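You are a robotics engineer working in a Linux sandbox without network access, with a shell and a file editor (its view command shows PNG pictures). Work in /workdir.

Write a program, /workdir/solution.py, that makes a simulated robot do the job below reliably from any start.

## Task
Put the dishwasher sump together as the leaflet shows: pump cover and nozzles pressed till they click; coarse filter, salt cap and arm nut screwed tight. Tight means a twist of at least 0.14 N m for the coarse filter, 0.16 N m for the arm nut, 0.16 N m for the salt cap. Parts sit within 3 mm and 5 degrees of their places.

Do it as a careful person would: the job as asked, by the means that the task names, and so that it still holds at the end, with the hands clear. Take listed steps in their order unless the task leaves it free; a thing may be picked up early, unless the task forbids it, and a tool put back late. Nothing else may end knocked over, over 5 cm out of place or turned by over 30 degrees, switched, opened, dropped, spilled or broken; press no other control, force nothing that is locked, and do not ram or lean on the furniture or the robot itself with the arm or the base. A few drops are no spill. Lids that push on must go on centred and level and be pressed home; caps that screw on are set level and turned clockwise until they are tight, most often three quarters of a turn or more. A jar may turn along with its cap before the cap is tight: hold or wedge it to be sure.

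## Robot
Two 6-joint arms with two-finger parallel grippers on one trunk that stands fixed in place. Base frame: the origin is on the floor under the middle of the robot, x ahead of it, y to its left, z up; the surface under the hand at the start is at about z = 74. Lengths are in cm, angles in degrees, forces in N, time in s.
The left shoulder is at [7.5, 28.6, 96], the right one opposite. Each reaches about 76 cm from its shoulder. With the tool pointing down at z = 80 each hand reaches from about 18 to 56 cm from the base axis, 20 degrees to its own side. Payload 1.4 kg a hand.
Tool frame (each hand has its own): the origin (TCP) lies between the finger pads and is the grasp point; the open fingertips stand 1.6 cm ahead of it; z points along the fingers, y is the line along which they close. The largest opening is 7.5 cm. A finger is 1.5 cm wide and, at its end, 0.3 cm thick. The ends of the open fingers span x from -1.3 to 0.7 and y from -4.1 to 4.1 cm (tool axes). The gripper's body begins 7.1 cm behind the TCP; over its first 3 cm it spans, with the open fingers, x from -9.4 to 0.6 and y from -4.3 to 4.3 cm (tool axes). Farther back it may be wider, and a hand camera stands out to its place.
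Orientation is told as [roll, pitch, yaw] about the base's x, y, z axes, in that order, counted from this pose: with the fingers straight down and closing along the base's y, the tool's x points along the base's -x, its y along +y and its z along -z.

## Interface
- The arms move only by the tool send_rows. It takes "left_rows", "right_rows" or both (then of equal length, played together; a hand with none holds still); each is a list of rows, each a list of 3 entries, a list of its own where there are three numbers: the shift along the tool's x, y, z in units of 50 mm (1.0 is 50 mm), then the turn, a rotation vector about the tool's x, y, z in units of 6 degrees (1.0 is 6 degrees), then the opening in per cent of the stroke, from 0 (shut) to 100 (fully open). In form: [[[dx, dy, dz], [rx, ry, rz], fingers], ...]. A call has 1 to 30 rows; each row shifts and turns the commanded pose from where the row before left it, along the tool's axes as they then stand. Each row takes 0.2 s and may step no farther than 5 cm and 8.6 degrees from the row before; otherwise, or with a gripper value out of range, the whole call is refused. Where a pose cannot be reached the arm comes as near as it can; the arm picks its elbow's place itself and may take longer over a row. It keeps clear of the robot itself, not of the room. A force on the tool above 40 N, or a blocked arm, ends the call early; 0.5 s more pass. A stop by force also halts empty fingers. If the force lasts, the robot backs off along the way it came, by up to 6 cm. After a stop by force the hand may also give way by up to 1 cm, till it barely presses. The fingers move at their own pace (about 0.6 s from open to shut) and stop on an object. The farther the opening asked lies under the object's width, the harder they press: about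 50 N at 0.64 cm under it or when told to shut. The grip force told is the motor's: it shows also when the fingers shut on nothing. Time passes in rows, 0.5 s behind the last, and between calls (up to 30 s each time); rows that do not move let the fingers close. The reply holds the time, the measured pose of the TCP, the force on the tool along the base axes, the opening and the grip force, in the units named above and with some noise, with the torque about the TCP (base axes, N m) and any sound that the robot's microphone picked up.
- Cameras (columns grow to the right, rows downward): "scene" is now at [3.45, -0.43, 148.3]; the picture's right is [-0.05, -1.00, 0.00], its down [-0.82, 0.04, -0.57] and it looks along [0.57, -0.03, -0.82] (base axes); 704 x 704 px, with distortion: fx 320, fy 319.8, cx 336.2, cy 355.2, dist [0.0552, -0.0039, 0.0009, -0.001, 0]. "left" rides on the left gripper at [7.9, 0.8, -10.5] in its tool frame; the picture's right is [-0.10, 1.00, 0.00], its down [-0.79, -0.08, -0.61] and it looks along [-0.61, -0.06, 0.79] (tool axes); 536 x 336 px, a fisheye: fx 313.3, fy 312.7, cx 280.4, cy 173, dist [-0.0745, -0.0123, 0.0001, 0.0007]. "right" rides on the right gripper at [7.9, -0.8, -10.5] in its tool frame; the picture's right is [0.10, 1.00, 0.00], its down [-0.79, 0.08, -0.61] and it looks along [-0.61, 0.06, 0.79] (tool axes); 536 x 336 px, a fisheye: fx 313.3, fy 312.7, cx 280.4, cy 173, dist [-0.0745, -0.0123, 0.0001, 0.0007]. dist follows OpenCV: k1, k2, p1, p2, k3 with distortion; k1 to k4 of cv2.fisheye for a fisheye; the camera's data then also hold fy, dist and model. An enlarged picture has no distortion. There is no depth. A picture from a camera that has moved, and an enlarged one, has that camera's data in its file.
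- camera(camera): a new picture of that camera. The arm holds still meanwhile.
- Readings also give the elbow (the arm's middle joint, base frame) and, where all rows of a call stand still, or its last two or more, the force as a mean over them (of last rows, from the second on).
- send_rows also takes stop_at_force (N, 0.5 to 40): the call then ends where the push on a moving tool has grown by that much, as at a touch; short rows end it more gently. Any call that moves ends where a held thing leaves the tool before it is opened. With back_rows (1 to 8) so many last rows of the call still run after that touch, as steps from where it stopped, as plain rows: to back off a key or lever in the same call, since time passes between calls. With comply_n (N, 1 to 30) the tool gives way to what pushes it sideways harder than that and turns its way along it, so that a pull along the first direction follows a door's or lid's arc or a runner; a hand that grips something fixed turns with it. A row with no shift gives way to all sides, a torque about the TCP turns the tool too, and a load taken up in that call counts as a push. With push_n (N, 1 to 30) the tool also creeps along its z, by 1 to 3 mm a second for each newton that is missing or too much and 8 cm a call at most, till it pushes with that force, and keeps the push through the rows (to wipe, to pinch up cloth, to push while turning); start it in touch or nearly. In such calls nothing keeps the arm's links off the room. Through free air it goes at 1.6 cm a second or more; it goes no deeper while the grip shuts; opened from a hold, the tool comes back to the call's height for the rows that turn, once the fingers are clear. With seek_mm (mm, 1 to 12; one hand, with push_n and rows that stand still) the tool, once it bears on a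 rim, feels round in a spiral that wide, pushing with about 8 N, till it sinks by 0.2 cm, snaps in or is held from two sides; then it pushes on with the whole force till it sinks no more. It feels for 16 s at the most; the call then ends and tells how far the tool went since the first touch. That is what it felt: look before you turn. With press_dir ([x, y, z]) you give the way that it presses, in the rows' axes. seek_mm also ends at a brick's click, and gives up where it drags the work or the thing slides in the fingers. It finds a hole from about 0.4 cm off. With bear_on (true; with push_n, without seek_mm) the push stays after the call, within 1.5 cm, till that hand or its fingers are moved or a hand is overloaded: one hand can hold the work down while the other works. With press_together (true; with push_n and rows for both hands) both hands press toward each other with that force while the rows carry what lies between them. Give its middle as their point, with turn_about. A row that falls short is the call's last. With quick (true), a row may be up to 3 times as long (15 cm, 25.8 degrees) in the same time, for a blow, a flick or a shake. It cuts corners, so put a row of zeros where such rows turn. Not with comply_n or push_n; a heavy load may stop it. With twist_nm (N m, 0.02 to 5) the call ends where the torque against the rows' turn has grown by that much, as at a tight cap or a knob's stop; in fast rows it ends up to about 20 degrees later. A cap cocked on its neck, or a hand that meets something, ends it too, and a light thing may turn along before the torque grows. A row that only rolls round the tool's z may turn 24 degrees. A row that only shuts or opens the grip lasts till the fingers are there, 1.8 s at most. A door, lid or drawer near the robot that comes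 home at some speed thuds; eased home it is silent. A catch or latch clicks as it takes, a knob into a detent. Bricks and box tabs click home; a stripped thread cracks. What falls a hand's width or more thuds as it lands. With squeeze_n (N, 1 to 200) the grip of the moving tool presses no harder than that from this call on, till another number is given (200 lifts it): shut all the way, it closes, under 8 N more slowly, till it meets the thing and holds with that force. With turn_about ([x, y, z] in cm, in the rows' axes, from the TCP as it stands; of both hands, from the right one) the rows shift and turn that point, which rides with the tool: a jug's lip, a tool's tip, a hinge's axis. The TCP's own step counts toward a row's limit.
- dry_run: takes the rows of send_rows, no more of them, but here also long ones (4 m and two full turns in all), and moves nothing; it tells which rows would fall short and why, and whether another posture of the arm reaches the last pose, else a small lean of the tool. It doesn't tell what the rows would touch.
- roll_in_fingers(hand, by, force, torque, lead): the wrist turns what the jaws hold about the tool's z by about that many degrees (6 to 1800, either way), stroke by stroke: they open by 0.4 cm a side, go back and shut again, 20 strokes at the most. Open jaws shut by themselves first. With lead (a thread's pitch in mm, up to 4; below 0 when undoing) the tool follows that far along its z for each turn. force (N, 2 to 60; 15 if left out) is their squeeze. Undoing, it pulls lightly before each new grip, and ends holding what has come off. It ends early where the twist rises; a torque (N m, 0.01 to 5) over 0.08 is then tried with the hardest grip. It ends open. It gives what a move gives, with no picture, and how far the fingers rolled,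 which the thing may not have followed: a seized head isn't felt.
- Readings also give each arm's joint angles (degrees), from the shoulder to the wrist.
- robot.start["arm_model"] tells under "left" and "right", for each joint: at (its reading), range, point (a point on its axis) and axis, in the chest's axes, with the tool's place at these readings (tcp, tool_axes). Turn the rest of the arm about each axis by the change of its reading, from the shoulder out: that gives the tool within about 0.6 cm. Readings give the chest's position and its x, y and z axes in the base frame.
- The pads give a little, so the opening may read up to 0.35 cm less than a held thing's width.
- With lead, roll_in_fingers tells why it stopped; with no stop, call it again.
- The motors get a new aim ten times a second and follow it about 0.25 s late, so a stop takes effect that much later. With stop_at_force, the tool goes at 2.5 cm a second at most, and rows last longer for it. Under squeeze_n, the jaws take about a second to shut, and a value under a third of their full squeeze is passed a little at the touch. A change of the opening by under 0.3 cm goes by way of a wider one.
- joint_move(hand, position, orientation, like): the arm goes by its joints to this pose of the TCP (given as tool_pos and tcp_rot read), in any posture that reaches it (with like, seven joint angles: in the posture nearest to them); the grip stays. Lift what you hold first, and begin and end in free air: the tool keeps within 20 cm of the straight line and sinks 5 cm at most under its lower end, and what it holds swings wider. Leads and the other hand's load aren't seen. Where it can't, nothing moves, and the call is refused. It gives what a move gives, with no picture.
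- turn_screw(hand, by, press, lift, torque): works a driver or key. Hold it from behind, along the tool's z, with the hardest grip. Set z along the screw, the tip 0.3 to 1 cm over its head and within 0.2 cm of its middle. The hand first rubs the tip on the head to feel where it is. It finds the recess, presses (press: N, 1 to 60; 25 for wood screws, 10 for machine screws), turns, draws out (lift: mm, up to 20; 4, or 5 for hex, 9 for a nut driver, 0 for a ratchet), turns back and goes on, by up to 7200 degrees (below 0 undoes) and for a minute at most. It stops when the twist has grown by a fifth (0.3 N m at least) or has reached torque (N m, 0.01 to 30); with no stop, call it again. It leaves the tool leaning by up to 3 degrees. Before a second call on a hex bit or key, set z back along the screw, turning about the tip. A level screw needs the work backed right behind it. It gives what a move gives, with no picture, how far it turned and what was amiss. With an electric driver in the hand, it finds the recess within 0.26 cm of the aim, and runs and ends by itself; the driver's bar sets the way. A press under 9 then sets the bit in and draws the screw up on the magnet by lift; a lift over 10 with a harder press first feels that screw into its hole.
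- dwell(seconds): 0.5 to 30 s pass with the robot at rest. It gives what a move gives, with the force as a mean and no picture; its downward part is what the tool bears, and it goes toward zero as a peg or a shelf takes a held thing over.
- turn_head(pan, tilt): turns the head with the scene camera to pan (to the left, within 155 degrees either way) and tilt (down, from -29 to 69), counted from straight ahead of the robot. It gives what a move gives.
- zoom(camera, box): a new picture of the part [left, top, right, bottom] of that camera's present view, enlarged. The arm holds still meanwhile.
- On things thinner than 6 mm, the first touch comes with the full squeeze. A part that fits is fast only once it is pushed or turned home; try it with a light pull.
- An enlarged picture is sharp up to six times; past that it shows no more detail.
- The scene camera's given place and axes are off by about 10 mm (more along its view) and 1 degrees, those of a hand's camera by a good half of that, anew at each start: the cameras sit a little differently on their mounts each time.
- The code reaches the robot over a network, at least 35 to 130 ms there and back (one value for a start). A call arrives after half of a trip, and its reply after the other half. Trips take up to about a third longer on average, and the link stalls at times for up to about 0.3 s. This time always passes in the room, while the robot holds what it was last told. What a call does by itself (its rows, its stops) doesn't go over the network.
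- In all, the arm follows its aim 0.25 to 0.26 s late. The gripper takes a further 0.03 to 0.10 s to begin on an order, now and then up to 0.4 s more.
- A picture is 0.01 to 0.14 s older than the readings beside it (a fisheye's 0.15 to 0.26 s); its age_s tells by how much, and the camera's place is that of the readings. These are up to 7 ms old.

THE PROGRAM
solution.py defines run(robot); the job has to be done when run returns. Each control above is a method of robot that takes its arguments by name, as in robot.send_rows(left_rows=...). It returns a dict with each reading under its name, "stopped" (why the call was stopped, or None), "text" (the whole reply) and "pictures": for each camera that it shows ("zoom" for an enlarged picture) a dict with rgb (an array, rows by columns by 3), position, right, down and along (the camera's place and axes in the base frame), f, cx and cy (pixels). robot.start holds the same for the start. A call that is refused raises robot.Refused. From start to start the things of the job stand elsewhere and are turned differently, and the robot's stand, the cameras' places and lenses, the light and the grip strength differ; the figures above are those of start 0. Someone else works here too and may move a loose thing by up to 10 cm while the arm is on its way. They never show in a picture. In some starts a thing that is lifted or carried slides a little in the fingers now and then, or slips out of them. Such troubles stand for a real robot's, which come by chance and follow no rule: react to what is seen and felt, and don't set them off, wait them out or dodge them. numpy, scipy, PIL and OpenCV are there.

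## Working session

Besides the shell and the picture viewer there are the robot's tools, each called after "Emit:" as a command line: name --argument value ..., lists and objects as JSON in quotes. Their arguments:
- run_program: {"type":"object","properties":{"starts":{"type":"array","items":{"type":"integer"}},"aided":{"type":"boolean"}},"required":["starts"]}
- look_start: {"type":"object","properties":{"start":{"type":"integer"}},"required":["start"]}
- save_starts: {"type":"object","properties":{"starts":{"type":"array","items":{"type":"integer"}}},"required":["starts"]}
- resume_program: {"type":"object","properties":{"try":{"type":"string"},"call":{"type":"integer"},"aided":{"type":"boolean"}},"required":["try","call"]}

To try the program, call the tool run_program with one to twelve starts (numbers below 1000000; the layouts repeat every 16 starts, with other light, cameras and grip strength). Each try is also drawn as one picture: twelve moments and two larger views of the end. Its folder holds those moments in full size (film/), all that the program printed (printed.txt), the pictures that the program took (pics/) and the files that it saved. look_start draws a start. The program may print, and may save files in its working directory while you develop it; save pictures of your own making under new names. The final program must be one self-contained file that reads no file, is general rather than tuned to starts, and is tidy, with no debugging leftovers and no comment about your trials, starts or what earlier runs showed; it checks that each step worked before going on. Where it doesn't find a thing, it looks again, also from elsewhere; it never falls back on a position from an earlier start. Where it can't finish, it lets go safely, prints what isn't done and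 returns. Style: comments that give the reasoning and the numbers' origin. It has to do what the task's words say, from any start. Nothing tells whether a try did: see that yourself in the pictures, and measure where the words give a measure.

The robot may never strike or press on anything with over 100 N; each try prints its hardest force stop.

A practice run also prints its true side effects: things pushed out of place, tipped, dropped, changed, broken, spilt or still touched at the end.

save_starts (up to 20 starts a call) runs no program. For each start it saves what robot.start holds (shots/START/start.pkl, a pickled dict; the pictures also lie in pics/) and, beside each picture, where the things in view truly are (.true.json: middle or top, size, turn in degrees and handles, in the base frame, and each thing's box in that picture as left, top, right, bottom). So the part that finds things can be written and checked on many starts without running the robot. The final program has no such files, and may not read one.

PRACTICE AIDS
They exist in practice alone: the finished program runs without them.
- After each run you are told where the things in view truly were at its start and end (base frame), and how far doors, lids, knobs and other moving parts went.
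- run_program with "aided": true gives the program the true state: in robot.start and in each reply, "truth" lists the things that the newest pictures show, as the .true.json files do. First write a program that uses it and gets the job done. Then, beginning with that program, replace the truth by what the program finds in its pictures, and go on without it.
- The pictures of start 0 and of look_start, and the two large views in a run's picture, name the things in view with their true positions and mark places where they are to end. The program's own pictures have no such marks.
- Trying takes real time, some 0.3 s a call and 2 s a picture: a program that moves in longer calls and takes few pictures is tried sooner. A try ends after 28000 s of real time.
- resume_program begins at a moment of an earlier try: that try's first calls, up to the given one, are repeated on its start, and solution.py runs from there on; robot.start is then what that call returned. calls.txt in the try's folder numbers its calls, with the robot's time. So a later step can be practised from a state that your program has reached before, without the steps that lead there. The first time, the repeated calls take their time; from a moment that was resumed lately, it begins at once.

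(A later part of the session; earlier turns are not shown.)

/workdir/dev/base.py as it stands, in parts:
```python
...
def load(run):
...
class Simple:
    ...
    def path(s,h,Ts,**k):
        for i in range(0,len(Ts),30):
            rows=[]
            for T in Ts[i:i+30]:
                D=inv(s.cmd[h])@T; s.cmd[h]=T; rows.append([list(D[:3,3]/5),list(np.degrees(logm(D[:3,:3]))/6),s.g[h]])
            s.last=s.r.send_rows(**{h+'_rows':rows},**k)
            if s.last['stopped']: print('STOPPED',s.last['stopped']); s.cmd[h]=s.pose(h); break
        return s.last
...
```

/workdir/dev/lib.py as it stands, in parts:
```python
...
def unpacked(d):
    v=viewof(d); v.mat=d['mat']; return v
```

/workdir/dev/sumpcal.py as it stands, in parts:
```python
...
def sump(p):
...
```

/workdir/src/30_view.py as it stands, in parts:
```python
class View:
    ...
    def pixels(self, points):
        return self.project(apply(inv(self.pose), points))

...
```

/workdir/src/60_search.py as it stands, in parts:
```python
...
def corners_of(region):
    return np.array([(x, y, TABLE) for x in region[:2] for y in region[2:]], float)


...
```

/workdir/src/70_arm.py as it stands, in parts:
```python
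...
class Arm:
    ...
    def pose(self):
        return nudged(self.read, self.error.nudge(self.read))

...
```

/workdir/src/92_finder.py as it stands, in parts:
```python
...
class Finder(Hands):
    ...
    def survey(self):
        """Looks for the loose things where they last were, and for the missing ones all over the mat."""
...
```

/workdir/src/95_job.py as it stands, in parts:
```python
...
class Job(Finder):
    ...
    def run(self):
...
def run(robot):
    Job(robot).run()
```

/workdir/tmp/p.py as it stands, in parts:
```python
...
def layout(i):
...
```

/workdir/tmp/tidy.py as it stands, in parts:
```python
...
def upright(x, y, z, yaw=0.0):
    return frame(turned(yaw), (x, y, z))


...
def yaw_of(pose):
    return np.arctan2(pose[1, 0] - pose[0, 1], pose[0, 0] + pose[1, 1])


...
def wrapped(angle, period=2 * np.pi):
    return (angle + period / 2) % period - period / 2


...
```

```bash
cd /workdir; cat src/60_search.py src/85_bench.py; cat tmp/p.py; sed -n 1,60p src/95_job.py | head -5; grep -n "def " src/95_job.py
```

```text
# ----------------------------------------------------------------------------------------------
# Finding things that stand upright on the mat.
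# ----------------------------------------------------------------------------------------------
def zoomed(robot, camera, lens, points):
    """An enlarged picture that holds the points, which are given in the camera's frame."""
    off_axis = np.arctan2(norm(points[:, :2], axis=1), points[:, 2])
    radius = np.tan(np.minimum(off_axis, 1.2)) if camera == "scene" else off_axis
    pixels = unit(points[:, :2]) * lens["f"] * radius[:, None] + (lens["cx"], lens["cy"])
    size = np.array(lens["rgb"].shape[1::-1])
    half = max(np.ptp(pixels, axis=0).max(), size[0] / 6) / 2    # sharp up to six times
    half = np.minimum(half, size / 2)
    middle = np.clip((pixels.min(0) + pixels.max(0)) / 2, half, size - half)
    box = [int(round(side)) for side in (*(middle - half), *(middle + half))]
    return robot.zoom(camera=camera, box=box)["pictures"]["zoom"]


def told_pose(picture):
    axes = np.array([picture["right"], picture["down"], picture["along"]]).T
    return frame(Rotation.from_matrix(axes).as_matrix(), picture["position"])


def grid(region, step):
    """Points on the table; a region is x from and to, y from and to."""
    x, y = np.meshgrid(np.arange(*region[:2], step), np.arange(*region[2:], step))
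    return np.c_[x.ravel(), y.ravel(), np.full(x.size, TABLE)]


def quarters_of(region):
    x, y = np.linspace(*region[:2], 3), np.linspace(*region[2:], 3)
    return [(*x[i:i + 2], *y[j:j + 2]) for i in (0, 1) for j in (0, 1)]


def corners_of(region):
    return np.array([(x, y, TABLE) for x in region[:2] for y in region[2:]], float)


def cube(centre, half):
    return centre + half * np.array(list(itertools.product((-1, 1), repeat=3)))


def paint_of(thing):
    """Points at which the upright thing shows its colour: a small ring, and a stricter set."""
    shape, (radius, height) = thing.shape, thing.paint
    angle = np.arange(20) * np.pi / 10
    ring = np.c_[radius * np.cos(angle), radius * np.sin(angle), 0 * angle + height]
    if shape.reach < 5:
        return ring, ring
    # A long thing must show its colour all along its border: the sieve's holes alone have enough
    # edges to match any outline.
    top = shape.hull[np.abs(shape.hull[:, 2] - height) < 0.7]
    return ring, top - 0.5 * np.sign(top) * (1, 1, 0)


def judged(view, thing, pose, others):
    """How well the picture shows the thing standing about as pose (0 to 1), and its better pose."""
    fit = snapped([view], [(thing.shape, np.eye(4))], pose, pose, doubt(0.4, 0.02, 0.2, 6), others)
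    colour = view.likeness(thing.colour, view.pixels(apply(fit.pose, paint_of(thing)[1])))
    return fit.quality * colour ** 0.5 * min(1, fit.count / 40), upright(*fit.pose[:3, 3], yaw_of(fit.pose))


def searched(view, thing, spots, others, yaws=None):
    """Tries the upright thing on all spots, turned every way or between two yaws. Gives the best (score, pose)s."""
    ring, paint = paint_of(thing)
    colour = view.likeness(thing.colour, view.pixels(spots[:, None] + ring))
    spots = spots[np.argsort(-colour)[:min(2500, (colour > 0.6 * colour.max(initial=0.42)).sum())]]
    reach, random, tried = thing.shape.reach, np.random.default_rng(0), []
    tiles = np.floor(spots[:, :2] / (12 + 3 * reach)) @ (1, 100)    # within a tile the same edges show
    for tile, yaw in itertools.product(np.unique(tiles), np.arange(*yaws or (0, thing.period + 1e-6), 0.6 / reach)):
        here = spots[tiles == tile]
        colour = view.likeness(thing.colour, view.pixels(here[:, None] + paint[::len(paint) // 25 + 1] @ turned(-yaw)))
        here, colour = here[colour > 0.4], colour[colour > 0.4]
        if not len(here):
            continue
        points, tangents = view.edges([(thing.shape, upright(*here[0], yaw))])
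        if len(points) < 12:
            continue
        some = random.permutation(len(points))[:70]
        normals = view.outline(points[some], tangents[some])[1]
        pixels = view.pixels(points[some] + (here - here[0])[:, None])
        scale = max(9, view.f / norm(here[0] - view.pose[:3, 3]))    # pixels to the cm
        scores = view.match(pixels, normals, int((0.5 if reach > 5 else 0.3) * scale) | 1) * colour ** 0.5
        tried += [(scores[index], *here[index], yaw) for index in np.argsort(-scores)[:40]]
    tried, found = np.array(sorted(tried, reverse=True)), []
    while len(tried) and len(found) < 5:
        found.append(judged(view, thing, upright(*tried[0, 1:]), others))
        apart = tried - tried[0]
        tried = tried[(norm(apart[:, 1:3], axis=1) > 0.8 + 0.1 * reach)
                      | (np.abs(wrapped(apart[:, 4], thing.period or 1)) > 0.5)]
    return best_first(found)


# ----------------------------------------------------------------------------------------------
# What is known about the bench. The sump is bolted down, so it is the measure of all the rest:
# every camera is located by how it sees the sump.
# ----------------------------------------------------------------------------------------------
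def around(thing, margin, pose=None):
    """Points that enclose the thing with a margin."""
    hull = apply(thing.pose if pose is None else pose, thing.shape.hull)
    return (hull[:, None] + margin * np.vstack([np.eye(3), -np.eye(3)])).reshape(-1, 3)


class Bench:
    def __init__(self, robot):
        self.robot = robot
        self.things = make_kit()
        self.sump, self.board, self.bar = (self.things[name] for name in ("sump", "peg board", "nozzle arm"))
        self.loose = [self.board] + [self.things[step.part] for step in STEPS]
        self.arms = {side: Arm(robot, side) for side in ("left", "right")}

    def models(self, *but):
        return [thing.model for thing in self.things.values() if thing.pose is not None and thing not in but]

    def sight(self, arm, thing, views, looseness, least=0.55):
        """Fits a resting thing in hand views and learns from it where the arm is. Gives the fit."""
        tool = arm.pose
        to_thing = lever(thing.pose[:3, 3] - tool[:3, 3])
        prior = to_thing @ (2 * arm.error.spread(arm.read) + doubt(0.05, 0.05, 0.2, 0.2)) @ to_thing.T + looseness
        fit = fitted(views, [(thing.shape, np.eye(4))], thing.pose, prior, self.models(thing))
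        note("  sight", thing.name, fit.quality, fit.count, offset(fit.pose, thing.pose) * U)
        dump(views, thing, fit, self.models(thing))
        if fit.quality < least or fit.count < 25:
            return None
        back = inv(to_thing)
        arm.error.learn(arm.read, thing.pose @ inv(fit.pose) @ tool, back @ (4 * fit.spread + looseness) @ back.T)
        change = arm.pose @ inv(tool)
        for view in views:
            view.pose = change @ view.pose
        if arm.load:
            arm.load.pose = arm.pose @ arm.hold
        return fit._replace(pose=change @ fit.pose)

    def sight_sump(self, arm, *more_views):
        # Up to 45 degrees off the camera's axis: wider pictures get too coarse.
        points = apply(inv(arm.pose @ arm.mount), around(self.sump, 2))
        points = points / np.maximum(points[:, 2:], 1e-3)
        points = np.c_[np.clip(points[:, :2], -0.9, 0.9), np.ones(len(points))]
        view = arm.look(apply(arm.pose @ arm.mount, points))
        return self.sight(arm, self.sump, [view, *more_views], doubt(0, 0, 0, 0))

    def sight_loose(self, arm, thing, margin):
        """Updates where a loose thing lies, as this arm sees it."""
        view = arm.look(around(thing, 0.4 + margin))
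        if len(view.edges([thing.model], [self.sump.model])[0]) < 30:
            return self.sight_sump(arm)    # it has fallen into the tub, which hides it but tells where it is
        fit = self.sight(arm, thing, [view], doubt(0.3 * margin, 0.1, 2 if thing.stray else 0.5, 6))
        if fit:
            axes = fit.pose if thing.stray else turned(yaw_of(fit.pose @ inv(thing.pose))) @ thing.pose[:3, :3]
            thing.pose = thing.shape.centred(axes, apply(fit.pose, thing.shape.middle))
        return fit

    def sight_placed(self, arm, thing, looseness, *more_views):
        """Updates where a thing on the sump is, from one picture with the sump and one without."""
        views = [arm.look(around(thing, 0.8)), *more_views]
        self.sight_sump(arm, *views)
        fit = fitted(views, [(thing.shape, np.eye(4))], thing.pose, looseness, self.models(thing))
        note("  placed", thing.name, fit.quality, fit.count, offset(fit.pose, thing.pose) * U)
        dump(views, thing, fit, self.models(thing))
        if fit.quality < 0.55 or fit.count < 25:
            return False
        thing.pose = fit.pose
        return True

    def sight_bar(self, arm, *more_views):
        """Updates how the nozzle arm, which turns freely on its spindle, has swung with its nozzles."""
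        spread = 4
        for _ in range(9):
            before = yaw_of(self.bar.pose)
            if not self.sight_placed(arm, self.bar, doubt(0.1, 0.1, 0.7, spread), *more_views):
                # Look for it more widely, and then farther round.
                self.bar.pose, spread = self.bar.pose @ upright(0, 0, 0, 36 * DEG * (spread > 4)), 15
            elif abs(wrapped(yaw_of(self.bar.pose) - before)) < 2 * DEG:
                break
            else:
                self.robot.dwell(seconds=2)    # it may be swinging still
            more_views = ()
        else:
            raise Mishap("the nozzle arm is not seen at rest on its spindle")
        for step in STEPS:
            if step.mate == self.bar.name and self.things[step.part].fast:
                self.things[step.part].pose = self.bar.pose @ upright(*step.place)

    def sight_load(self, arm):
        """Updates how the load sits in the fingers, where it may have slid. Gives the picture."""
        load, tool = arm.load, arm.pose
        load.pose = arm.held
        pinch = frame(tool, apply(tool, PINCH))    # it turns and slides about the pads
        axes, place = np.kron(np.eye(2), tool[:3, :3]), inv(pinch) @ load.pose
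        fits = []
        for looseness in (1, 3.5) if arm.width > 0.2 else ():
            view = arm.look(around(load, 0.6 * looseness))
            prior = axes @ np.diag(looseness * np.array([0.2, 0.04, 0.2, 1.2 * DEG, 5 * DEG, 2 * DEG])) ** 2 @ axes.T
            fit = fitted([view], [(load.shape, place)], pinch, prior, self.models(load))
            note("  load", load.name, fit.quality, fit.count, axes.T @ offset(fit.pose, pinch) * U, arm.width)
            dump([view], load, fit._replace(pose=fit.pose @ place), self.models(load))
            fits.append((fit.quality, looseness, fit.pose, view))
            if fit.quality > 0.65:
                break
        if not fits or max(fits)[0] < 0.5:
            raise Mishap(f"the {load.name} is not seen in the fingers")
        load.pose = max(fits)[2] @ place
        arm.hold = inv(tool) @ load.pose
        return max(fits)[3]
import sys; sys.path.insert(0,'/workdir/dev')
from lib import *
import lib
lib._F[0]=open('/dev/null','w')
def layout(i):
    R=type('R',(),dict(start=pickle.load(open(f'/workdir/shots/{i}/start.pkl','rb')))); J=Job(R); seen={}
    for f in glob.glob(f'/workdir/shots/{i}/pics/*.true.json'):
        d=json.load(open(f)); d=d if isinstance(d,list) else d.get('things',d)
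        for t in d: seen[t['name'],tuple(t['centre'])]=t
    for t in seen.values():
        for k in J.things.values():
            if k.name.rstrip(' 12')==t['name'] and k.pose is None:
                k.pose=upright(*t['centre'][:2],t['foot_top_z'][0],t['yaw']*DEG)@upright(*((.5,-.5,0) if k.name=='flat sieve' else (0,0,0))); break
    J.sump.pose=upright(48.98,-7.23,74,-np.pi/2)
    if i<12:
        P=pickle.load(open(f'/workdir/tmp/lay{i}.pkl','rb'))
        for n,k in J.things.items():
            if n in P and (k.pose is None or 'nozzle ' in n): k.pose=J.sump.pose@inv(P['sump'])@P[n]
    if not os.environ.get('NOLEAF'): J.things['leaflet'].pose=pickle.load(open('/workdir/tmp/leaflets.pkl','rb'))[i]
    return J
if __name__=='__main__':
  for i in map(int,sys.argv[1:]):
    J=layout(i); t=time.time(); o=[]
    for s in STEPS:
        k=J.things[s.part]; tag=s.part.split()[-1][:3] if s.mate=='sump' and 'filter' not in s.part else s.part[:3]
        if k.pose is None: o.append(tag+':?')
        else:
          for r in range(4):
            try: p,w,place=J.next_move(k,shifted(J.seat_of(s),UP*s.thread),s.thread>0)
            except Mishap as e: o.append(tag+':NONE'); break
            o.append(f"{tag}:{'' if place is None else 'F' if w is k else 'B('+w.name+')'}{p.arm.side[0]}{p.cost:.0f}/{np.arccos(-p.grasp[2,2])/DEG:.0f}")
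            if place is None: break
            w.pose=place
        k.pose=J.seat_of(s); J.loose.remove(k)
        if s.thread and i<2: o.append(str(np.round(np.array(stroke_for(p.arm,k,J.models(k)))/DEG)))
    print(i,*o,round(time.time()-t,1),flush=True)
    if i==0:
        bar=J.things['nozzle arm']; P=bar.pose
        for y in (-80,-40,-20,-5,5,20,40):
            p=planned(J.arms.values(),bar,P@upright(0,0,0,y*DEG),J.models(bar),grips=[Grip(2.45,.4,RIB_SIDES,s*6.55) for s in(-1,1)]); print(y,round(p.cost,1),p.arm and p.arm.side,end='; ')


# ----------------------------------------------------------------------------------------------
# Fitting the parts.
# ----------------------------------------------------------------------------------------------
15:    def seat_of(self, step, like=None):
24:    def outward(self, step):
30:    def pressed_seat(self, step, like):
34:    def align(self, arm, step):
46:    def enter(self, arm, seat, gate, outward):
64:    def passes(self, arm, seat, gate, step):
68:        def under(limit):
83:    def land(self, arm, seat):
93:    def clicks(self, arm, seat):
102:    def swing(self, arm, axis, angle, pace=5 * DEG, **options):
109:    def catches(self, arm, seat, step):
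123:    def lower(self, arm, seat, step):
148:    def regrip(self, arm, thing, pitch, start, look):
167:    def screw(self, arm, step):
188:    def misfit(self, arm, step):
201:    def check(self, arm, step):
216:    def straighten(self):
241:    def bring(self, step):
255:    def fit(self, step):
280:    def set_aside(self, arm):
298:    def clear_hands(self):
307:    def begin(self):
317:    def persist(self, task):
330:    def run(self):
342:def run(robot):
```

```bash
cd /workdir; cat src/95_job.py | sed -n 236,345p; cat runs/036_start2003/notes.txt
cat > tmp/ev_survey.py <<'E'
import sys; sys.path.insert(0,'/workdir/tmp')
from p import *
S=upright(48.98,-7.23,74,-np.pi/2)
def go(run):
    n=int(run.split('start')[1]); T=layout(n%16)
    d=pickle.load(open(run+'/rounds.pkl','rb'))
    R=type('R',(),dict(start=pickle.load(open(f'/workdir/shots/0/start.pkl','rb')))); J=Job(R)
    J.sump.pose=d['sump']; J.things['leaflet'].pose=d['leaflet']; C=S@inv(d['sump'])
    rounds=[[Overview(p,r,unpacked(v),None) for p,r,v in g] for g in d['rounds']]
    used=[0]
    def ov():
        for g in rounds: used[0]+=1; yield g
    J.overviews=ov; sc={}
    st=J.standing
    def standing(t,o):
        r=st(t,o); sc.setdefault(t.name,[]).append(round(r[0],2)); return r
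    J.standing=standing
    t=time.process_time(); J.survey(); t=time.process_time()-t
    o=[]
    for k in J.loose:
        cands=[x for x in T.things.values() if x.name.rstrip(' 12')==k.name.rstrip(' 12') and x.pose is not None]
        tag=''.join(w[:3] for w in k.name.split())
        if k.pose is None: o.append(f'{tag}:NONE{sc[k.name]}'); continue
        P=C@k.pose; x=min(cands,key=lambda x:norm(x.pose[:2,3]-P[:2,3])); e=norm(x.pose[:2,3]-P[:2,3]); ey=wrapped(yaw_of(P)-yaw_of(x.pose),k.period or 1e-3)/DEG
        o.append(f'{tag}:{e:.1f}/{ey:.0f}'+('!!' if e>1.5 or abs(ey)>12 else '')+'='+','.join('%d'%(100*s) for s in sc[k.name]))
    print(n,'rounds',used[0],'cpu',round(t),*o,flush=True)
for r in sys.argv[1:]: go(r)
E
ls -d runs/036_* | xargs -n6 -P2 python tmp/ev_survey.py
```

```text
                self.swing(plan.arm, seat[:3, 3], np.clip(angle, -0.2, 0.2), DEG)
            self.let_go(plan.arm)
            bar.tried = ()
        raise Mishap("the nozzle arm does not lie along the sump")

    def bring(self, step):
        """Gets the part into a hand that can seat it. Gives that arm and the seat, turned to suit it."""
        thing = self.things[step.part]
        for _ in range(6):
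            plan, taken, place = self.next_move(thing, shifted(self.seat_of(step), UP * step.thread), step.thread > 0)
            self.pick(plan, taken)
            if place is None:
                return plan.arm, self.seat_of(step, plan.seat)
            self.put_down(plan.arm, place)
            taken.tried = ()
            if taken.stray:
                self.locate(taken)
        raise Mishap(f"the {thing.name} cannot be taken so that it can be seated")

    def fit(self, step):
        thing = self.things[step.part]
        if step.mate == self.bar.name:
            self.straighten()
        self.locate(thing)
        thing.fast &= norm((thing.pose - self.seat_of(step))[:3, 3]) < 1.2
        if thing.fast:
            plan = planned(self.arms.values(), thing, thing.pose, self.models(thing))
            arm = plan.arm
            self.take_hold(plan, thing)
            thing.stray = False
            if step.clicks:
                self.bear(arm, self.pressed_seat(step, thing.pose), 9)
        else:
            arm, seat = self.bring(step)
            self.lower(arm, seat, step)
        if step.thread:
            self.screw(arm, step)
        elif not step.clicks:
            self.land(arm, self.seat_of(step, arm.held))
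        self.let_go(arm)
        thing.pose = self.seat_of(step, thing.pose)
        self.check(arm, step)
        self.loose.remove(thing)

    def set_aside(self, arm):
        """Puts down on the mat what the hand still carries, upright if it sits in the fingers so."""
        thing = arm.load
        arm.lag = np.zeros(6)
        self.lift(arm, 3)
        try:
            self.sight_load(arm)
            place = self.free_place(arm, thing, inv(arm.hold), arm.width)[1]
        except Mishap:
            thing.stray, place = True, None
        if arm.width < 0.2:
            thing.pose = arm.load = None
            return
        if place is None:
            spot = next(self.open_spots(arm, thing))
            place = thing.shape.lying(frame(leaning(arm.bearing(spot), 15 * DEG)) @ arm.hold, spot)
        self.put_down(arm, place)

    def clear_hands(self):
        """Leaves both hands empty and parked."""
        for arm in self.arms.values():
            if arm.load and not arm.load.fast and arm.load in self.loose:
                self.set_aside(arm)
            if arm.opening == 0:
                arm.release()
            self.park(arm)

    def begin(self):
        for arm in self.arms.values():
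            arm.opening = OPEN
            self.to_post(arm, POSTS[arm.side][0])
            arm.find_mount()
        self.find_sump()
        if "head pan, tilt" in self.robot.start:
            self.aim_head()
        self.find_leaflet()

    def persist(self, task):
        """Whether the task worked, at once or with cleared hands and a fresh look."""
        for attempt in range(ATTEMPTS):
            try:
                if attempt:
                    self.clear_hands()
                task()
                return True
            except (Mishap, self.robot.Refused, ValueError) as trouble:    # the last: a fit with nothing to go on
                print(f"Setback: {trouble}.")
                note("MISHAP", trouble, self.robot.n)
        return False

    def run(self):
        tasks = [("finding the sump", self.begin)]
        tasks += [(step.part, functools.partial(self.fit, step)) for step in STEPS]
        tasks.append(("laying the nozzle arm along the sump", self.straighten))
        tasks = tasks[-getattr(self, "left", 99):]    #dev
        while tasks and self.persist(tasks[0][1]):
            del tasks[0]
            self.left = len(tasks); checkpoint(self, tasks[0][0] if tasks else "end")    #dev
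        self.persist(self.clear_hands)
        print("Not done: " + ", ".join(name for name, _ in tasks) if tasks else "The sump is put together.")


def run(robot):
    Job(robot).run()
left mount 0.896
right mount 0.894
sump 0.519 0.898 1147 [51.3  -3.39 71.72] [-0.02  0.87 -0.27  4.16 -2.86  0.77]
sump 0.704 0.842 1168 [46.14 -4.72 72.6 ] [-0.65 -0.7   0.57  0.34  2.72 -0.18]
SUMP [49.11 -5.85 74.  ] -89.328
leaflet [(np.float64(0.87), array([81., -9.]), -99), (np.float64(0.8), array([81., -9.]), -100), (np.float64(0.75), array([83., -8.]), -98)]
  sight sump 0.877 1101 [-0.11 -0.2   0.26 -0.09 -0.02 -0.2 ]
  sight sump 0.836 1105 [-0.25  0.22  0.1   0.1   0.08  0.28]
  sight sump 0.897 1000 [-0.05 -3.24  0.14 -0.89 -0.04  0.23]
  sight sump 0.875 1164 [-0.68 -2.92 -1.17 -1.79  1.89  0.11]
0 rounds 3 cpu 29 pegboa:0.1/-0=92 valbal:0.1/-0=87 pumimp:49.0/-0!!=71 pumcov:0.1/-1=69 flasie:0.1/-0=66 finfil:0.1/0=63 coafil:0.2/3=66 salcap:NONE[np.float64(0.42), 0, np.float64(0.44)] thrrin:0.1/-0=74 nozarm:60.8/20!!=63 armnut:0.1/-0=79 grenoz1:0.2/0=64 grenoz2:0.2/0=45 yelnoz1:0.3/0=60 yelnoz2:0.2/0=60
456780 rounds 1 cpu 34 pegboa:0.0/0=94 valbal:0.0/-0=90 pumimp:0.1/-0=70 pumcov:0.3/-1=66 flasie:0.1/1=73 finfil:0.2/-0=72 coafil:0.3/2=72 salcap:0.1/-0=61 thrrin:0.0/-0=73 nozarm:0.1/0=65 armnut:0.1/-0=73 grenoz1:0.0/-0=63 grenoz2:0.0/-0=57 yelnoz1:0.0/-0=62 yelnoz2:0.1/-0=59
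1 rounds 1 cpu 34 pegboa:0.1/0=98 valbal:0.1/0=93 pumimp:0.1/-0=88 pumcov:0.2/2=68 flasie:0.1/-0=56 finfil:0.0/0=59 coafil:0.1/1=72 salcap:0.2/0=77 thrrin:0.1/-0=81 nozarm:0.1/0=75 armnut:0.1/-0=84 grenoz1:0.2/-0=73 grenoz2:0.2/-0=71 yelnoz1:0.2/-0=77 yelnoz2:0.2/-0=76
5 rounds 1 cpu 37 pegboa:0.1/0=98 valbal:0.0/0=94 pumimp:0.2/-0=82 pumcov:50.0/-44!!=48 flasie:0.1/0=63 finfil:0.1/0=63 coafil:0.0/16!!=61 salcap:0.1/0=69 thrrin:0.0/-0=84 nozarm:0.1/-0=75 armnut:0.1/-0=84 grenoz1:0.2/-0=78 grenoz2:0.2/-0=71 yelnoz1:0.2/-0=82 yelnoz2:0.2/-0=79
2 rounds 1 cpu 42 pegboa:0.1/1=97 valbal:0.1/-0=98 pumimp:0.1/0=81 pumcov:0.3/1=70 flasie:0.1/0=77 finfil:0.0/-0=65 coafil:0.1/1=73 salcap:0.1/0=77 thrrin:0.1/0=85 nozarm:0.1/0=67 armnut:0.1/0=83 grenoz1:0.2/-0=73 grenoz2:0.2/-0=71 yelnoz1:0.2/-0=75 yelnoz2:0.2/-0=79
567891 rounds 1 cpu 39 pegboa:0.2/-0=98 valbal:0.2/0=97 pumimp:0.2/-0=82 pumcov:0.0/-21!!=66 flasie:0.0/-0=72 finfil:0.1/0=61 coafil:0.2/2=68 salcap:0.1/-0=70 thrrin:0.2/-0=81 nozarm:0.3/0=72 armnut:0.2/-0=83 grenoz1:0.3/0=74 grenoz2:0.3/0=71 yelnoz1:0.3/0=80 yelnoz2:0.3/0=79
2003 rounds 1 cpu 31 pegboa:0.2/-0=97 valbal:0.2/-0=94 pumimp:0.2/0=83 pumcov:0.2/-2=68 flasie:0.0/-0=75 finfil:0.1/-0=65 coafil:0.2/2=75 salcap:0.1/-0=72 thrrin:0.1/0=84 nozarm:0.3/0=70 armnut:51.0/0!!=79 grenoz1:0.3/0=73 grenoz2:0.2/0=70 yelnoz1:0.3/0=76 yelnoz2:0.3/0=75
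6 rounds 1 cpu 35 pegboa:0.1/-0=95 valbal:0.1/-0=93 pumimp:0.1/0=84 pumcov:0.1/1=74 flasie:0.1/-1=76 finfil:0.1/0=61 coafil:0.3/-1=76 salcap:0.1/-0=77 thrrin:0.0/0=90 nozarm:0.2/0=84 armnut:0.0/0=86 grenoz1:0.2/-0=82 grenoz2:0.2/-0=73 yelnoz1:0.2/-0=83 yelnoz2:0.2/-0=80
3001 rounds 1 cpu 37 pegboa:0.0/0=89 valbal:0.1/-0=92 pumimp:0.0/0=84 pumcov:0.1/-4=67 flasie:0.0/-0=72 finfil:0.0/-0=67 coafil:0.1/2=77 salcap:0.1/0=75 thrrin:0.0/0=82 nozarm:0.1/0=72 armnut:0.1/0=84 grenoz1:0.2/-0=80 grenoz2:0.2/-0=69 yelnoz1:0.2/-0=82 yelnoz2:0.2/-0=80
7 rounds 1 cpu 41 pegboa:0.1/0=93 valbal:0.2/-0=95 pumimp:0.2/0=86 pumcov:0.0/-2=71 flasie:1.9/-180!!=48 finfil:0.1/0=54 coafil:0.0/-1=65 salcap:0.1/-0=77 thrrin:0.1/0=81 nozarm:0.3/0=78 armnut:0.1/0=89 grenoz1:0.3/0=78 grenoz2:0.3/0=75 yelnoz1:0.3/0=85 yelnoz2:0.3/0=78
3004 rounds 3 cpu 36 pegboa:0.1/-0=93 valbal:0.1/0=90 pumimp:0.1/-0=72 pumcov:0.3/0=69 flasie:0.0/1=66 finfil:0.1/-0=64 coafil:0.3/4=70 salcap:0.2/-0=67 thrrin:0.1/-0=73 nozarm:0.1/0=62 armnut:0.1/-0=76 grenoz1:0.1/-0=59 grenoz2:NONE[np.float64(0.43), 0, np.float64(0.42)] yelnoz1:0.1/-0=65 yelnoz2:0.1/-0=63
890124 rounds 1 cpu 29 pegboa:0.1/-0=94 valbal:0.0/0=97 pumimp:0.1/0=75 pumcov:0.3/0=72 flasie:0.0/0=73 finfil:0.1/0=75 coafil:0.3/3=76 salcap:0.2/0=66 thrrin:0.0/0=79 nozarm:0.1/0=67 armnut:0.1/0=74 grenoz1:0.1/0=70 grenoz2:0.1/0=68 yelnoz1:0.1/0=68 yelnoz2:0.0/0=68
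```

```bash
cd /workdir; sed -i "s/('!!' if e>1.5 or abs(ey)>12 else '')/('!!%s'%P[:3,3].round() if e>1.5 or abs(ey)>12 else '')/" tmp/ev_survey.py; cat >> tmp/ev_survey.py <<'E'
E
(python tmp/ev_survey.py runs/036_start0 runs/036_start5 &  python tmp/ev_survey.py runs/036_start2003; wait) | tr ' ' '\n' | grep -A3 -E '!!|NONE' | tr '\n' ' '
cat > tmp/showr.py <<'E'
import sys; sys.path.insert(0,'/workdir/tmp')
from p import *
d=pickle.load(open(sys.argv[1]+'/rounds.pkl','rb'))
ims=[]
for g in d['rounds']:
    for p,r,v in g:
        v=unpacked(v); im=v.rgb[...,::-1].copy(); cv2.polylines(im,[v.pixels(corners_of(r)[[0,1,3,2]]).astype(np.int32)],True,(0,0,255),1); cv2.drawContours(im,cv2.findContours(v.blind,cv2.RETR_LIST,cv2.CHAIN_APPROX_SIMPLE)[0],-1,(255,128,0),1); ims.append(cv2.resize(im,(400,400)))
cv2.imwrite('/workdir/tmp/r.jpg',np.vstack([np.hstack(ims[i:i+4]) for i in range(0,16,4)]))
E
python tmp/showr.py runs/036_start0
```

```text
armnut:51.0/0!![41. 10. 74.]=79 grenoz1:0.3/0=73 -- pumimp:49.0/-0!![74. 10. 74.]=71 pumcov:0.1/-1=69 -- salcap:NONE[np.float64(0.42), 0, np.float64(0.44)] thrrin:0.1/-0=74 nozarm:60.8/20!![44. 22. 74.]=63 armnut:0.1/-0=79 -- pumcov:50.0/-44!![ 69. -20.  -- coafil:0.0/16!![71. 16. 74.]=61 salcap:0.1/0=69 
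```

View /workdir/tmp/r.jpg

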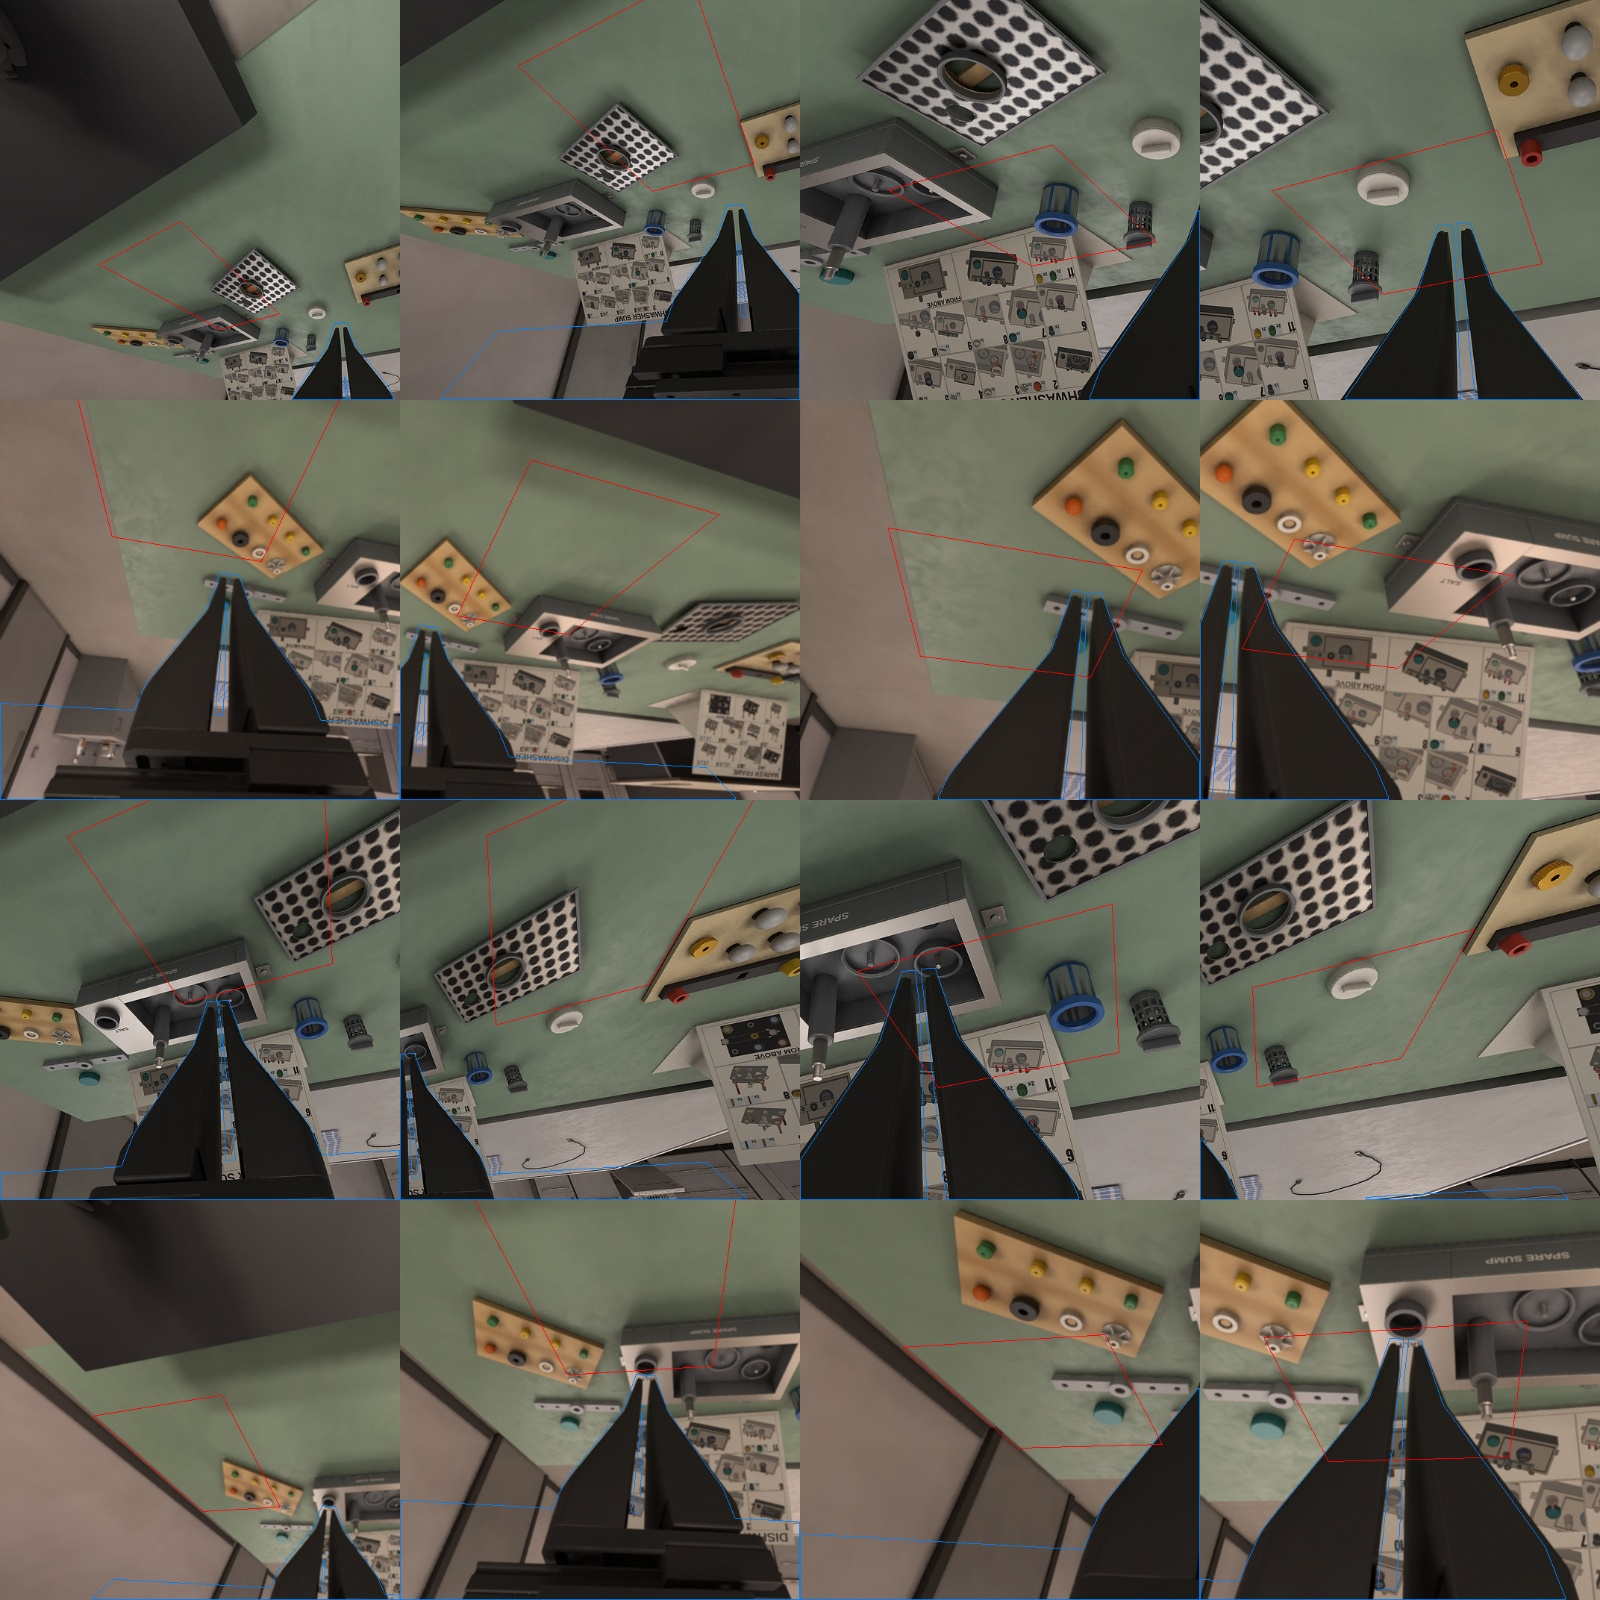

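```bash
cd /workdir; cat src/30_view.py src/40_fit.py; sed -n 1,60p src/82_stray.py
```

```text
class View:
    """An enlarged picture, which is a plain pinhole view, and where its camera is thought to be."""

    def __init__(self, picture, pose):
        self.rgb = np.asarray(picture["rgb"])
        self.size = self.rgb.shape[0]
        self.f = float(picture["f"])
        self.centre = np.array([picture["cx"], picture["cy"]], float) - 0.5
        self.pose = pose
        self.blind = np.zeros(self.rgb.shape[:2], np.uint8)    # where the robot itself shows
        # The square root lifts edges in the dark tub to the weight of those on the bright table;
        # colour counts more than brightness, because shadows have none.
        red, green, blue = cv2.split(20 * np.sqrt(self.rgb.astype(np.float32) + 8))
        self.image = cv2.merge([cv2.GaussianBlur((red + green + blue) / 3, (0, 0), 0.6),
                                cv2.GaussianBlur(0.9 * (red - green), (0, 0), 0.9),
                                cv2.GaussianBlur(0.3 * (red + green - 2 * blue), (0, 0), 0.9)])
        self._maps = {}

    def project(self, points):
        """Pixels of points that are given in the camera's frame."""
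        return self.centre + self.f * points[..., :2] / np.maximum(points[..., 2:], 0.1)

    def pixels(self, points):
        return self.project(apply(inv(self.pose), points))

    def shows(self, pixels, margin=4):
        inside = ((pixels > margin) & (pixels < self.size - 1 - margin)).all(-1)
        index = np.clip(pixels, 0, self.size - 1).astype(int)
        return inside & (self.blind[index[..., 1], index[..., 0]] == 0)

    def edges(self, things, others=()):
        """The visible edge points and directions of things, a list of (shape, pose).

        others may hide them. Edges that pass close behind another thing are left out too,
        because it is just how the two stand to each other that is not yet known."""
        eye = self.pose[:3, 3]
        found = [(pose, *shape.edges(apply(inv(pose), eye))) for shape, pose in things]
        points = np.vstack([apply(pose, p) for pose, p, _ in found])
        tangents = np.vstack([t @ pose[:3, :3].T for pose, _, t in found])
        keep = self.shows(self.pixels(points)) & ((points - eye) @ self.pose[:3, 2] > 3)
        keep &= np.abs((unit(points - eye) * tangents).sum(1)) < 0.97
        points, tangents = points[keep], tangents[keep]
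        beside = [0.12 * sign * self.pose[:3, axis] for axis in (0, 1) for sign in (-1, 1)]
        for group, shifts, skin in ((things, [0], 0.04), (others, beside, 0.5)):
            for (shape, pose), shift in itertools.product(group, shifts):
                back = inv(pose)
                keep = ~shape.hides(apply(back, eye), apply(back, points + shift), skin)
                points, tangents = points[keep], tangents[keep]
        return points, tangents

    def outline(self, points, tangents):
        """Pixels and unit normals of edge points."""
        pixels = self.pixels(points)
        along = unit(self.pixels(points + 0.01 * tangents) - pixels)
        return pixels, along[:, ::-1] * (1, -1)

    def crossings(self, pixels, normals, reach, count=5):
        """The strongest edges along each normal: their distances and strengths (0 to 1)."""
        steps = np.arange(-reach - 2, reach + 3, dtype=np.float32)
        total = 0
        for aside in (-2.4, -1.2, 0, 1.2, 2.4):
            grid = ((pixels + aside * normals[:, ::-1] * (1, -1))[:, None]
                    + steps[:, None] * normals[:, None]).astype(np.float32)
            total = total + cv2.remap(self.image, grid, None, cv2.INTER_LINEAR,
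                                      borderMode=cv2.BORDER_REPLICATE)
        slope = norm(total[:, 2:] - total[:, :-2], axis=2) / 10
        before, here, after = slope[:, :-2], slope[:, 1:-1], slope[:, 2:]
        peaks = np.where((here >= before) & (here > after), here, 0)
        places = steps[2:-2] + 0.5 * (after - before) / np.maximum(2 * here - before - after, 1e-6)
        order = np.argsort(-peaks, axis=1)[:, :count]
        peaks = np.take_along_axis(peaks, order, 1)
        places = np.where(peaks > 0, np.take_along_axis(places, order, 1), 99)
        peaks = np.maximum(peaks - 0.6, 0)    # the cameras' grain gives slopes up to about 0.6
        return places, peaks / (peaks + 1.5)

    def tints(self):
        """Brightness, redness and blueness as logarithms."""
        red, green, blue = cv2.split(np.log(cv2.GaussianBlur(self.rgb.astype(np.float32), (0, 0), 1) + 8))
        return cv2.merge([green, red - green, blue - green])

    def mat(self):
        """The tints of the table's mat, which fills most of a wide picture."""
        return np.median(self.tints[self.size // 4:-self.size // 4:4, ::4], axis=(0, 1))

    def tints_at(self, pixels):
        """Counted from those of the mat, which takes out the light and the colour cast."""
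        index = np.clip(np.round(pixels), 0, self.size - 1).astype(int)
        return self.tints[index[..., 1], index[..., 0]] - self.mat

    def likeness(self, colour, pixels, shade=0.35):
        """How like the colour the picture is at these pixels (0 to 1, over the last axis but one)."""
        miss, shown = self.tints_at(pixels) - colour, self.shows(pixels)
        weights = shown / np.maximum(shown.sum(-1, keepdims=True), 0.6 * shown.shape[-1])
        leeway = 0.06 + 0.3 * norm(colour[1:])    # a glint pales a strong colour
        hue = (weights * np.exp(-0.5 * (miss[..., 1:] ** 2).sum(-1) / leeway ** 2)).sum(-1)
        return hue * np.exp(-0.5 * ((weights * miss[..., 0]).sum(-1) / shade) ** 2)

    def edge_maps(self, slack):
        """For eight directions: how near each pixel is to an edge that runs that way (0 to 1)."""
        if slack not in self._maps:
            image = cv2.GaussianBlur(self.image, (0, 0), 0.9)
            gx, gy = (cv2.Sobel(image, cv2.CV_32F, a, 1 - a) / 8 for a in (1, 0))
            xx, yy, xy = (gx * gx).sum(2), (gy * gy).sum(2), (gx * gy).sum(2)
            strength = np.maximum(np.hypot(xx - yy, 2 * xy) ** 0.5 - 0.7, 0)
            strength /= strength + 1.2
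            angle = 0.5 * np.arctan2(2 * xy, xx - yy)
            disc = cv2.getStructuringElement(cv2.MORPH_ELLIPSE, (2 * (slack // 2) + 1,) * 2)
            maps = []
            for direction in np.arange(8) * np.pi / 8:
                agrees = np.clip(1.8 - np.abs(wrapped(angle - direction, np.pi)) / 0.24, 0, 1)
                spread = cv2.dilate((strength * agrees).astype(np.float32), disc)
                maps.append(cv2.GaussianBlur(spread, (0, 0), 0.4 * slack))
            self._maps[slack] = np.array(maps)
        return self._maps[slack]

    def match(self, pixels, normals, slack):
        """How well outlines (any leading axes, then points) lie on edges of the picture."""
        direction = np.round(np.arctan2(normals[..., 1], normals[..., 0]) * 8 / np.pi).astype(int) % 8
        index = np.clip(np.round(pixels), 0, self.size - 1).astype(int)
        near = self.edge_maps(slack)[direction, index[..., 1], index[..., 0]]
        return np.where(self.shows(pixels, 1), near, 0.15).mean(-1)


# quality: share of the visible edges that were found; spread: covariance of a nudge of the pose.
Fit = collections.namedtuple("Fit", "pose quality spread count")


def doubt(across, height, tilt, yaw):
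    """A covariance for nudges, from standard deviations in cm and degrees."""
    return np.diag([across, across, height, tilt * DEG, tilt * DEG, yaw * DEG]) ** 2 + 1e-10 * np.eye(6)


def lever(arm):
    """Turns a nudge about one point into the same motion told about a point arm further on."""
    matrix = np.eye(6)
    matrix[:3, 3:] = np.cross(arm, np.eye(3))
    return matrix


def normal_motion(view, points, normals, pivot):
    """How far each edge point moves along its normal, in pixels, per unit of a nudge about pivot."""
    local = apply(inv(view.pose), points)
    depth = local[:, 2:]
    inward = -(normals * local[:, :2]).sum(1, keepdims=True) / depth
    by_shift = view.f / depth * np.hstack([normals, inward]) @ view.pose[:3, :3].T
    return np.hstack([by_shift, np.cross(points - pivot, by_shift)])


def likely_poses(view, parts, pose, prior, others, count):
    """A random search through the prior that narrows down; gives the few best distinct poses."""
    points, tangents = view.edges([(shape, pose @ place) for shape, place in parts], others)
    if len(points) < 12:
        return []
    random = np.random.default_rng(0)
    some = random.permutation(len(points))[:220]
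    points = points[some]
    normals = view.outline(points, tangents[some])[1]
    root = np.linalg.cholesky(prior)
    motion = normal_motion(view, points, normals, pose[:3, 3]) @ root / np.sqrt(len(points))
    _, gains, axes = np.linalg.svd(motion, full_matrices=False)
    root = root @ axes.T
    draws = 1.2 * random.standard_normal((int(np.clip(np.prod(1 + gains / 1.5) * 12, 300, 6000)), 6))
    for slack in (11, 7, 3) if gains[0] > 6 else (5, 3):
        steps = draws @ root.T
        turns = Rotation.from_rotvec(-steps[:, 3:]).as_matrix()
        pixels = view.pixels((points - pose[:3, 3]) @ turns + (pose[:3, 3] + steps[:, :3])[:, None])
        order = np.argsort(0.003 * (draws ** 2).sum(1) - view.match(pixels, normals, slack))[:400]
        best = []
        while len(order) and len(best) < 24:
            best.append(order[0])
            order = order[norm((draws[order] - draws[order[0]]) * gains, axis=1) > 1 + slack / 3]
        kept = draws[best]
        scatter = random.standard_normal((50, *kept.shape)) * np.minimum(0.2 * slack / gains, 0.6)
        draws = np.vstack([kept, (kept + scatter).reshape(-1, 6)])
    return [nudged(pose, root @ draw) for draw in kept[:count]]


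def snapped(views, parts, pose, guess, prior, others, widths=(3.0, 1.5, 0.8)):
    """Pulls the model's edges on to the nearest edges of the pictures, ever more choosily."""
    stiffness = inv(prior)
    for width in widths:
        motions, places, strengths, weights = [], [], [], []
        for view in views:
            points, tangents = view.edges([(shape, pose @ place) for shape, place in parts], others)
            if len(points) < 8:
                continue
            pixels, normals = view.outline(points, tangents)
            motions.append(normal_motion(view, points, normals, pose[:3, 3]))
            place, strength = view.crossings(pixels, normals, int(3 * width) + 2)
            places.append(place)
            strengths.append(strength)
            # Points less than 8 pixels apart share their errors, so they share their weight.
            apart = np.median(norm(np.diff(pixels, axis=0), axis=1))
            weights.append(np.full(len(points), min(apart / 8, 1)))
        if not motions:
            return Fit(guess, 0.0, prior, 0)
        motion, place, strength, weight = map(np.concatenate, (motions, places, strengths, weights))
        step, gone = np.zeros(6), offset(pose, guess)
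        for narrowing in (1, 1, 0.8, 0.8, 0.65, 0.65):
            miss = place - (motion @ step)[:, None]
            pull = strength ** 2 * np.exp(-0.5 * (miss / (width * narrowing)) ** 2)
            pull *= (weight / (pull.sum(1) + 0.15) / (width * narrowing) ** 2)[:, None]
            known = stiffness + motion.T @ (motion * pull.sum(1, keepdims=True))
            step = np.linalg.solve(known, motion.T @ (pull * place).sum(1) - stiffness @ gone)
        pose = nudged(pose, step)
    miss = place - (motion @ step)[:, None]
    found = (np.minimum(strength / 0.5, 1) * np.exp(-0.5 * miss ** 2)).max(1)
    return Fit(pose, np.average(found, weights=weight), inv(known), len(found))


def fitted(views, parts, guess, prior, others=(), tries=3):
    """The pose near guess at which parts, a list of (shape, place), best explain the pictures."""
    starts = [guess] + likely_poses(views[0], parts, guess, prior, others, tries)
    fits = [snapped(views, parts, start, guess, prior, others) for start in starts]
    most = max(fit.count for fit in fits) + 1

    def merit(fit):
        gone = offset(fit.pose, guess)
        return fit.quality * (fit.count / most) ** 0.3 - 0.002 * gone @ np.linalg.solve(prior, gone)

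    return max(fits, key=merit)




# ----------------------------------------------------------------------------------------------
# A part that has slipped out of the fingers may lie anywhere and any way up.
# ----------------------------------------------------------------------------------------------
WHOLE = (20, 82, -66, 46)    # the mat within the arms' reach, short of the other kit beyond y = 45
MESH = 1 / 3
MAT = grid(WHOLE, MESH).reshape(-1, len(np.arange(*WHOLE[:2], MESH)), 3)


def surface_at(view, end, obstacles):
    """Where the ray toward this point of the table first meets a known thing or the table."""
    points = end + np.arange(30, -0.1, -0.2)[:, None] * unit(view.pose[:3, 3] - end)
    return points[(gaps(np.pad(points, ((0, 0), (0, 1))), [np.eye(4)], obstacles)[0] < 0.11).argmax()]


def mat_in(view, obstacles):
    """Which points of the mat the picture shows with none of the obstacles in the way."""
    bare = view.shows(view.pixels(MAT))
    for shape, pose in obstacles:
        bare[bare] = ~shape.hides(apply(inv(pose), view.pose[:3, 3]), apply(inv(pose), MAT[bare]))
    return bare


def plan_of(view):
    """The picture's tints over the mat, so that two pictures from about one place can be compared."""
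    return view.tints_at(view.pixels(MAT))


def mat_tints(view):
    """Of what the picture shows over the mat, the greener half is surely the mat itself."""
    columns, rows = view.pixels(MAT[mat_in(view, [])]).astype(int).T
    tints = view.tints[rows, columns]
    return np.median(tints[tints[:, 1] <= np.median(tints[:, 1])], axis=0)


def clues(view, thing, obstacles, decoys, before):
    """(strength, place)s of patches that are like the thing, and new or not accounted for."""
    change = 0 if before is None else norm((plan_of(view) - before) * (0.5, 1, 1), axis=2)
    changed = np.clip((change - 0.08) / 0.1, 0, 1)    # the cameras' grain stays under 0.08
    alike = view.likeness(thing.colour, view.pixels(MAT)[:, :, None], 0.7)
    patches = mat_in(view, decoys) * ((0.1 + 0.2 * mat_in(view, obstacles) + changed) * alike + 0.15 * changed)
    patches, found = cv2.GaussianBlur(patches, (0, 0), 0.5 * thing.shape.size / MESH), []
    while len(found) < 4 and patches.any():
        _, strength, _, place = cv2.minMaxLoc(patches)
        cv2.circle(patches, place, int((thing.shape.size + 1.5) / MESH), 0, -1)
        point = surface_at(view, MAT[place[::-1]], obstacles)
        found.append((strength, point + unit(view.pose[:3, 3] - point) * min(thing.shape.middle[2], thing.shape.reach)))
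    return found


def rated(view, thing, fits):
    """(score, pose)s: for edges found, for their number, and for the colour inside."""
    most, found = max([fit.count for fit in fits], default=0) + 1, []
    for fit in fits:
        inside = apply(fit.pose, 0.75 * thing.shape.hull + 0.25 * thing.shape.middle)
        colour = view.likeness(thing.colour, view.pixels(inside), 0.9)
        found.append((fit.quality * (fit.count / most) ** 0.3 * colour ** 0.3, fit.pose))
    return found
```

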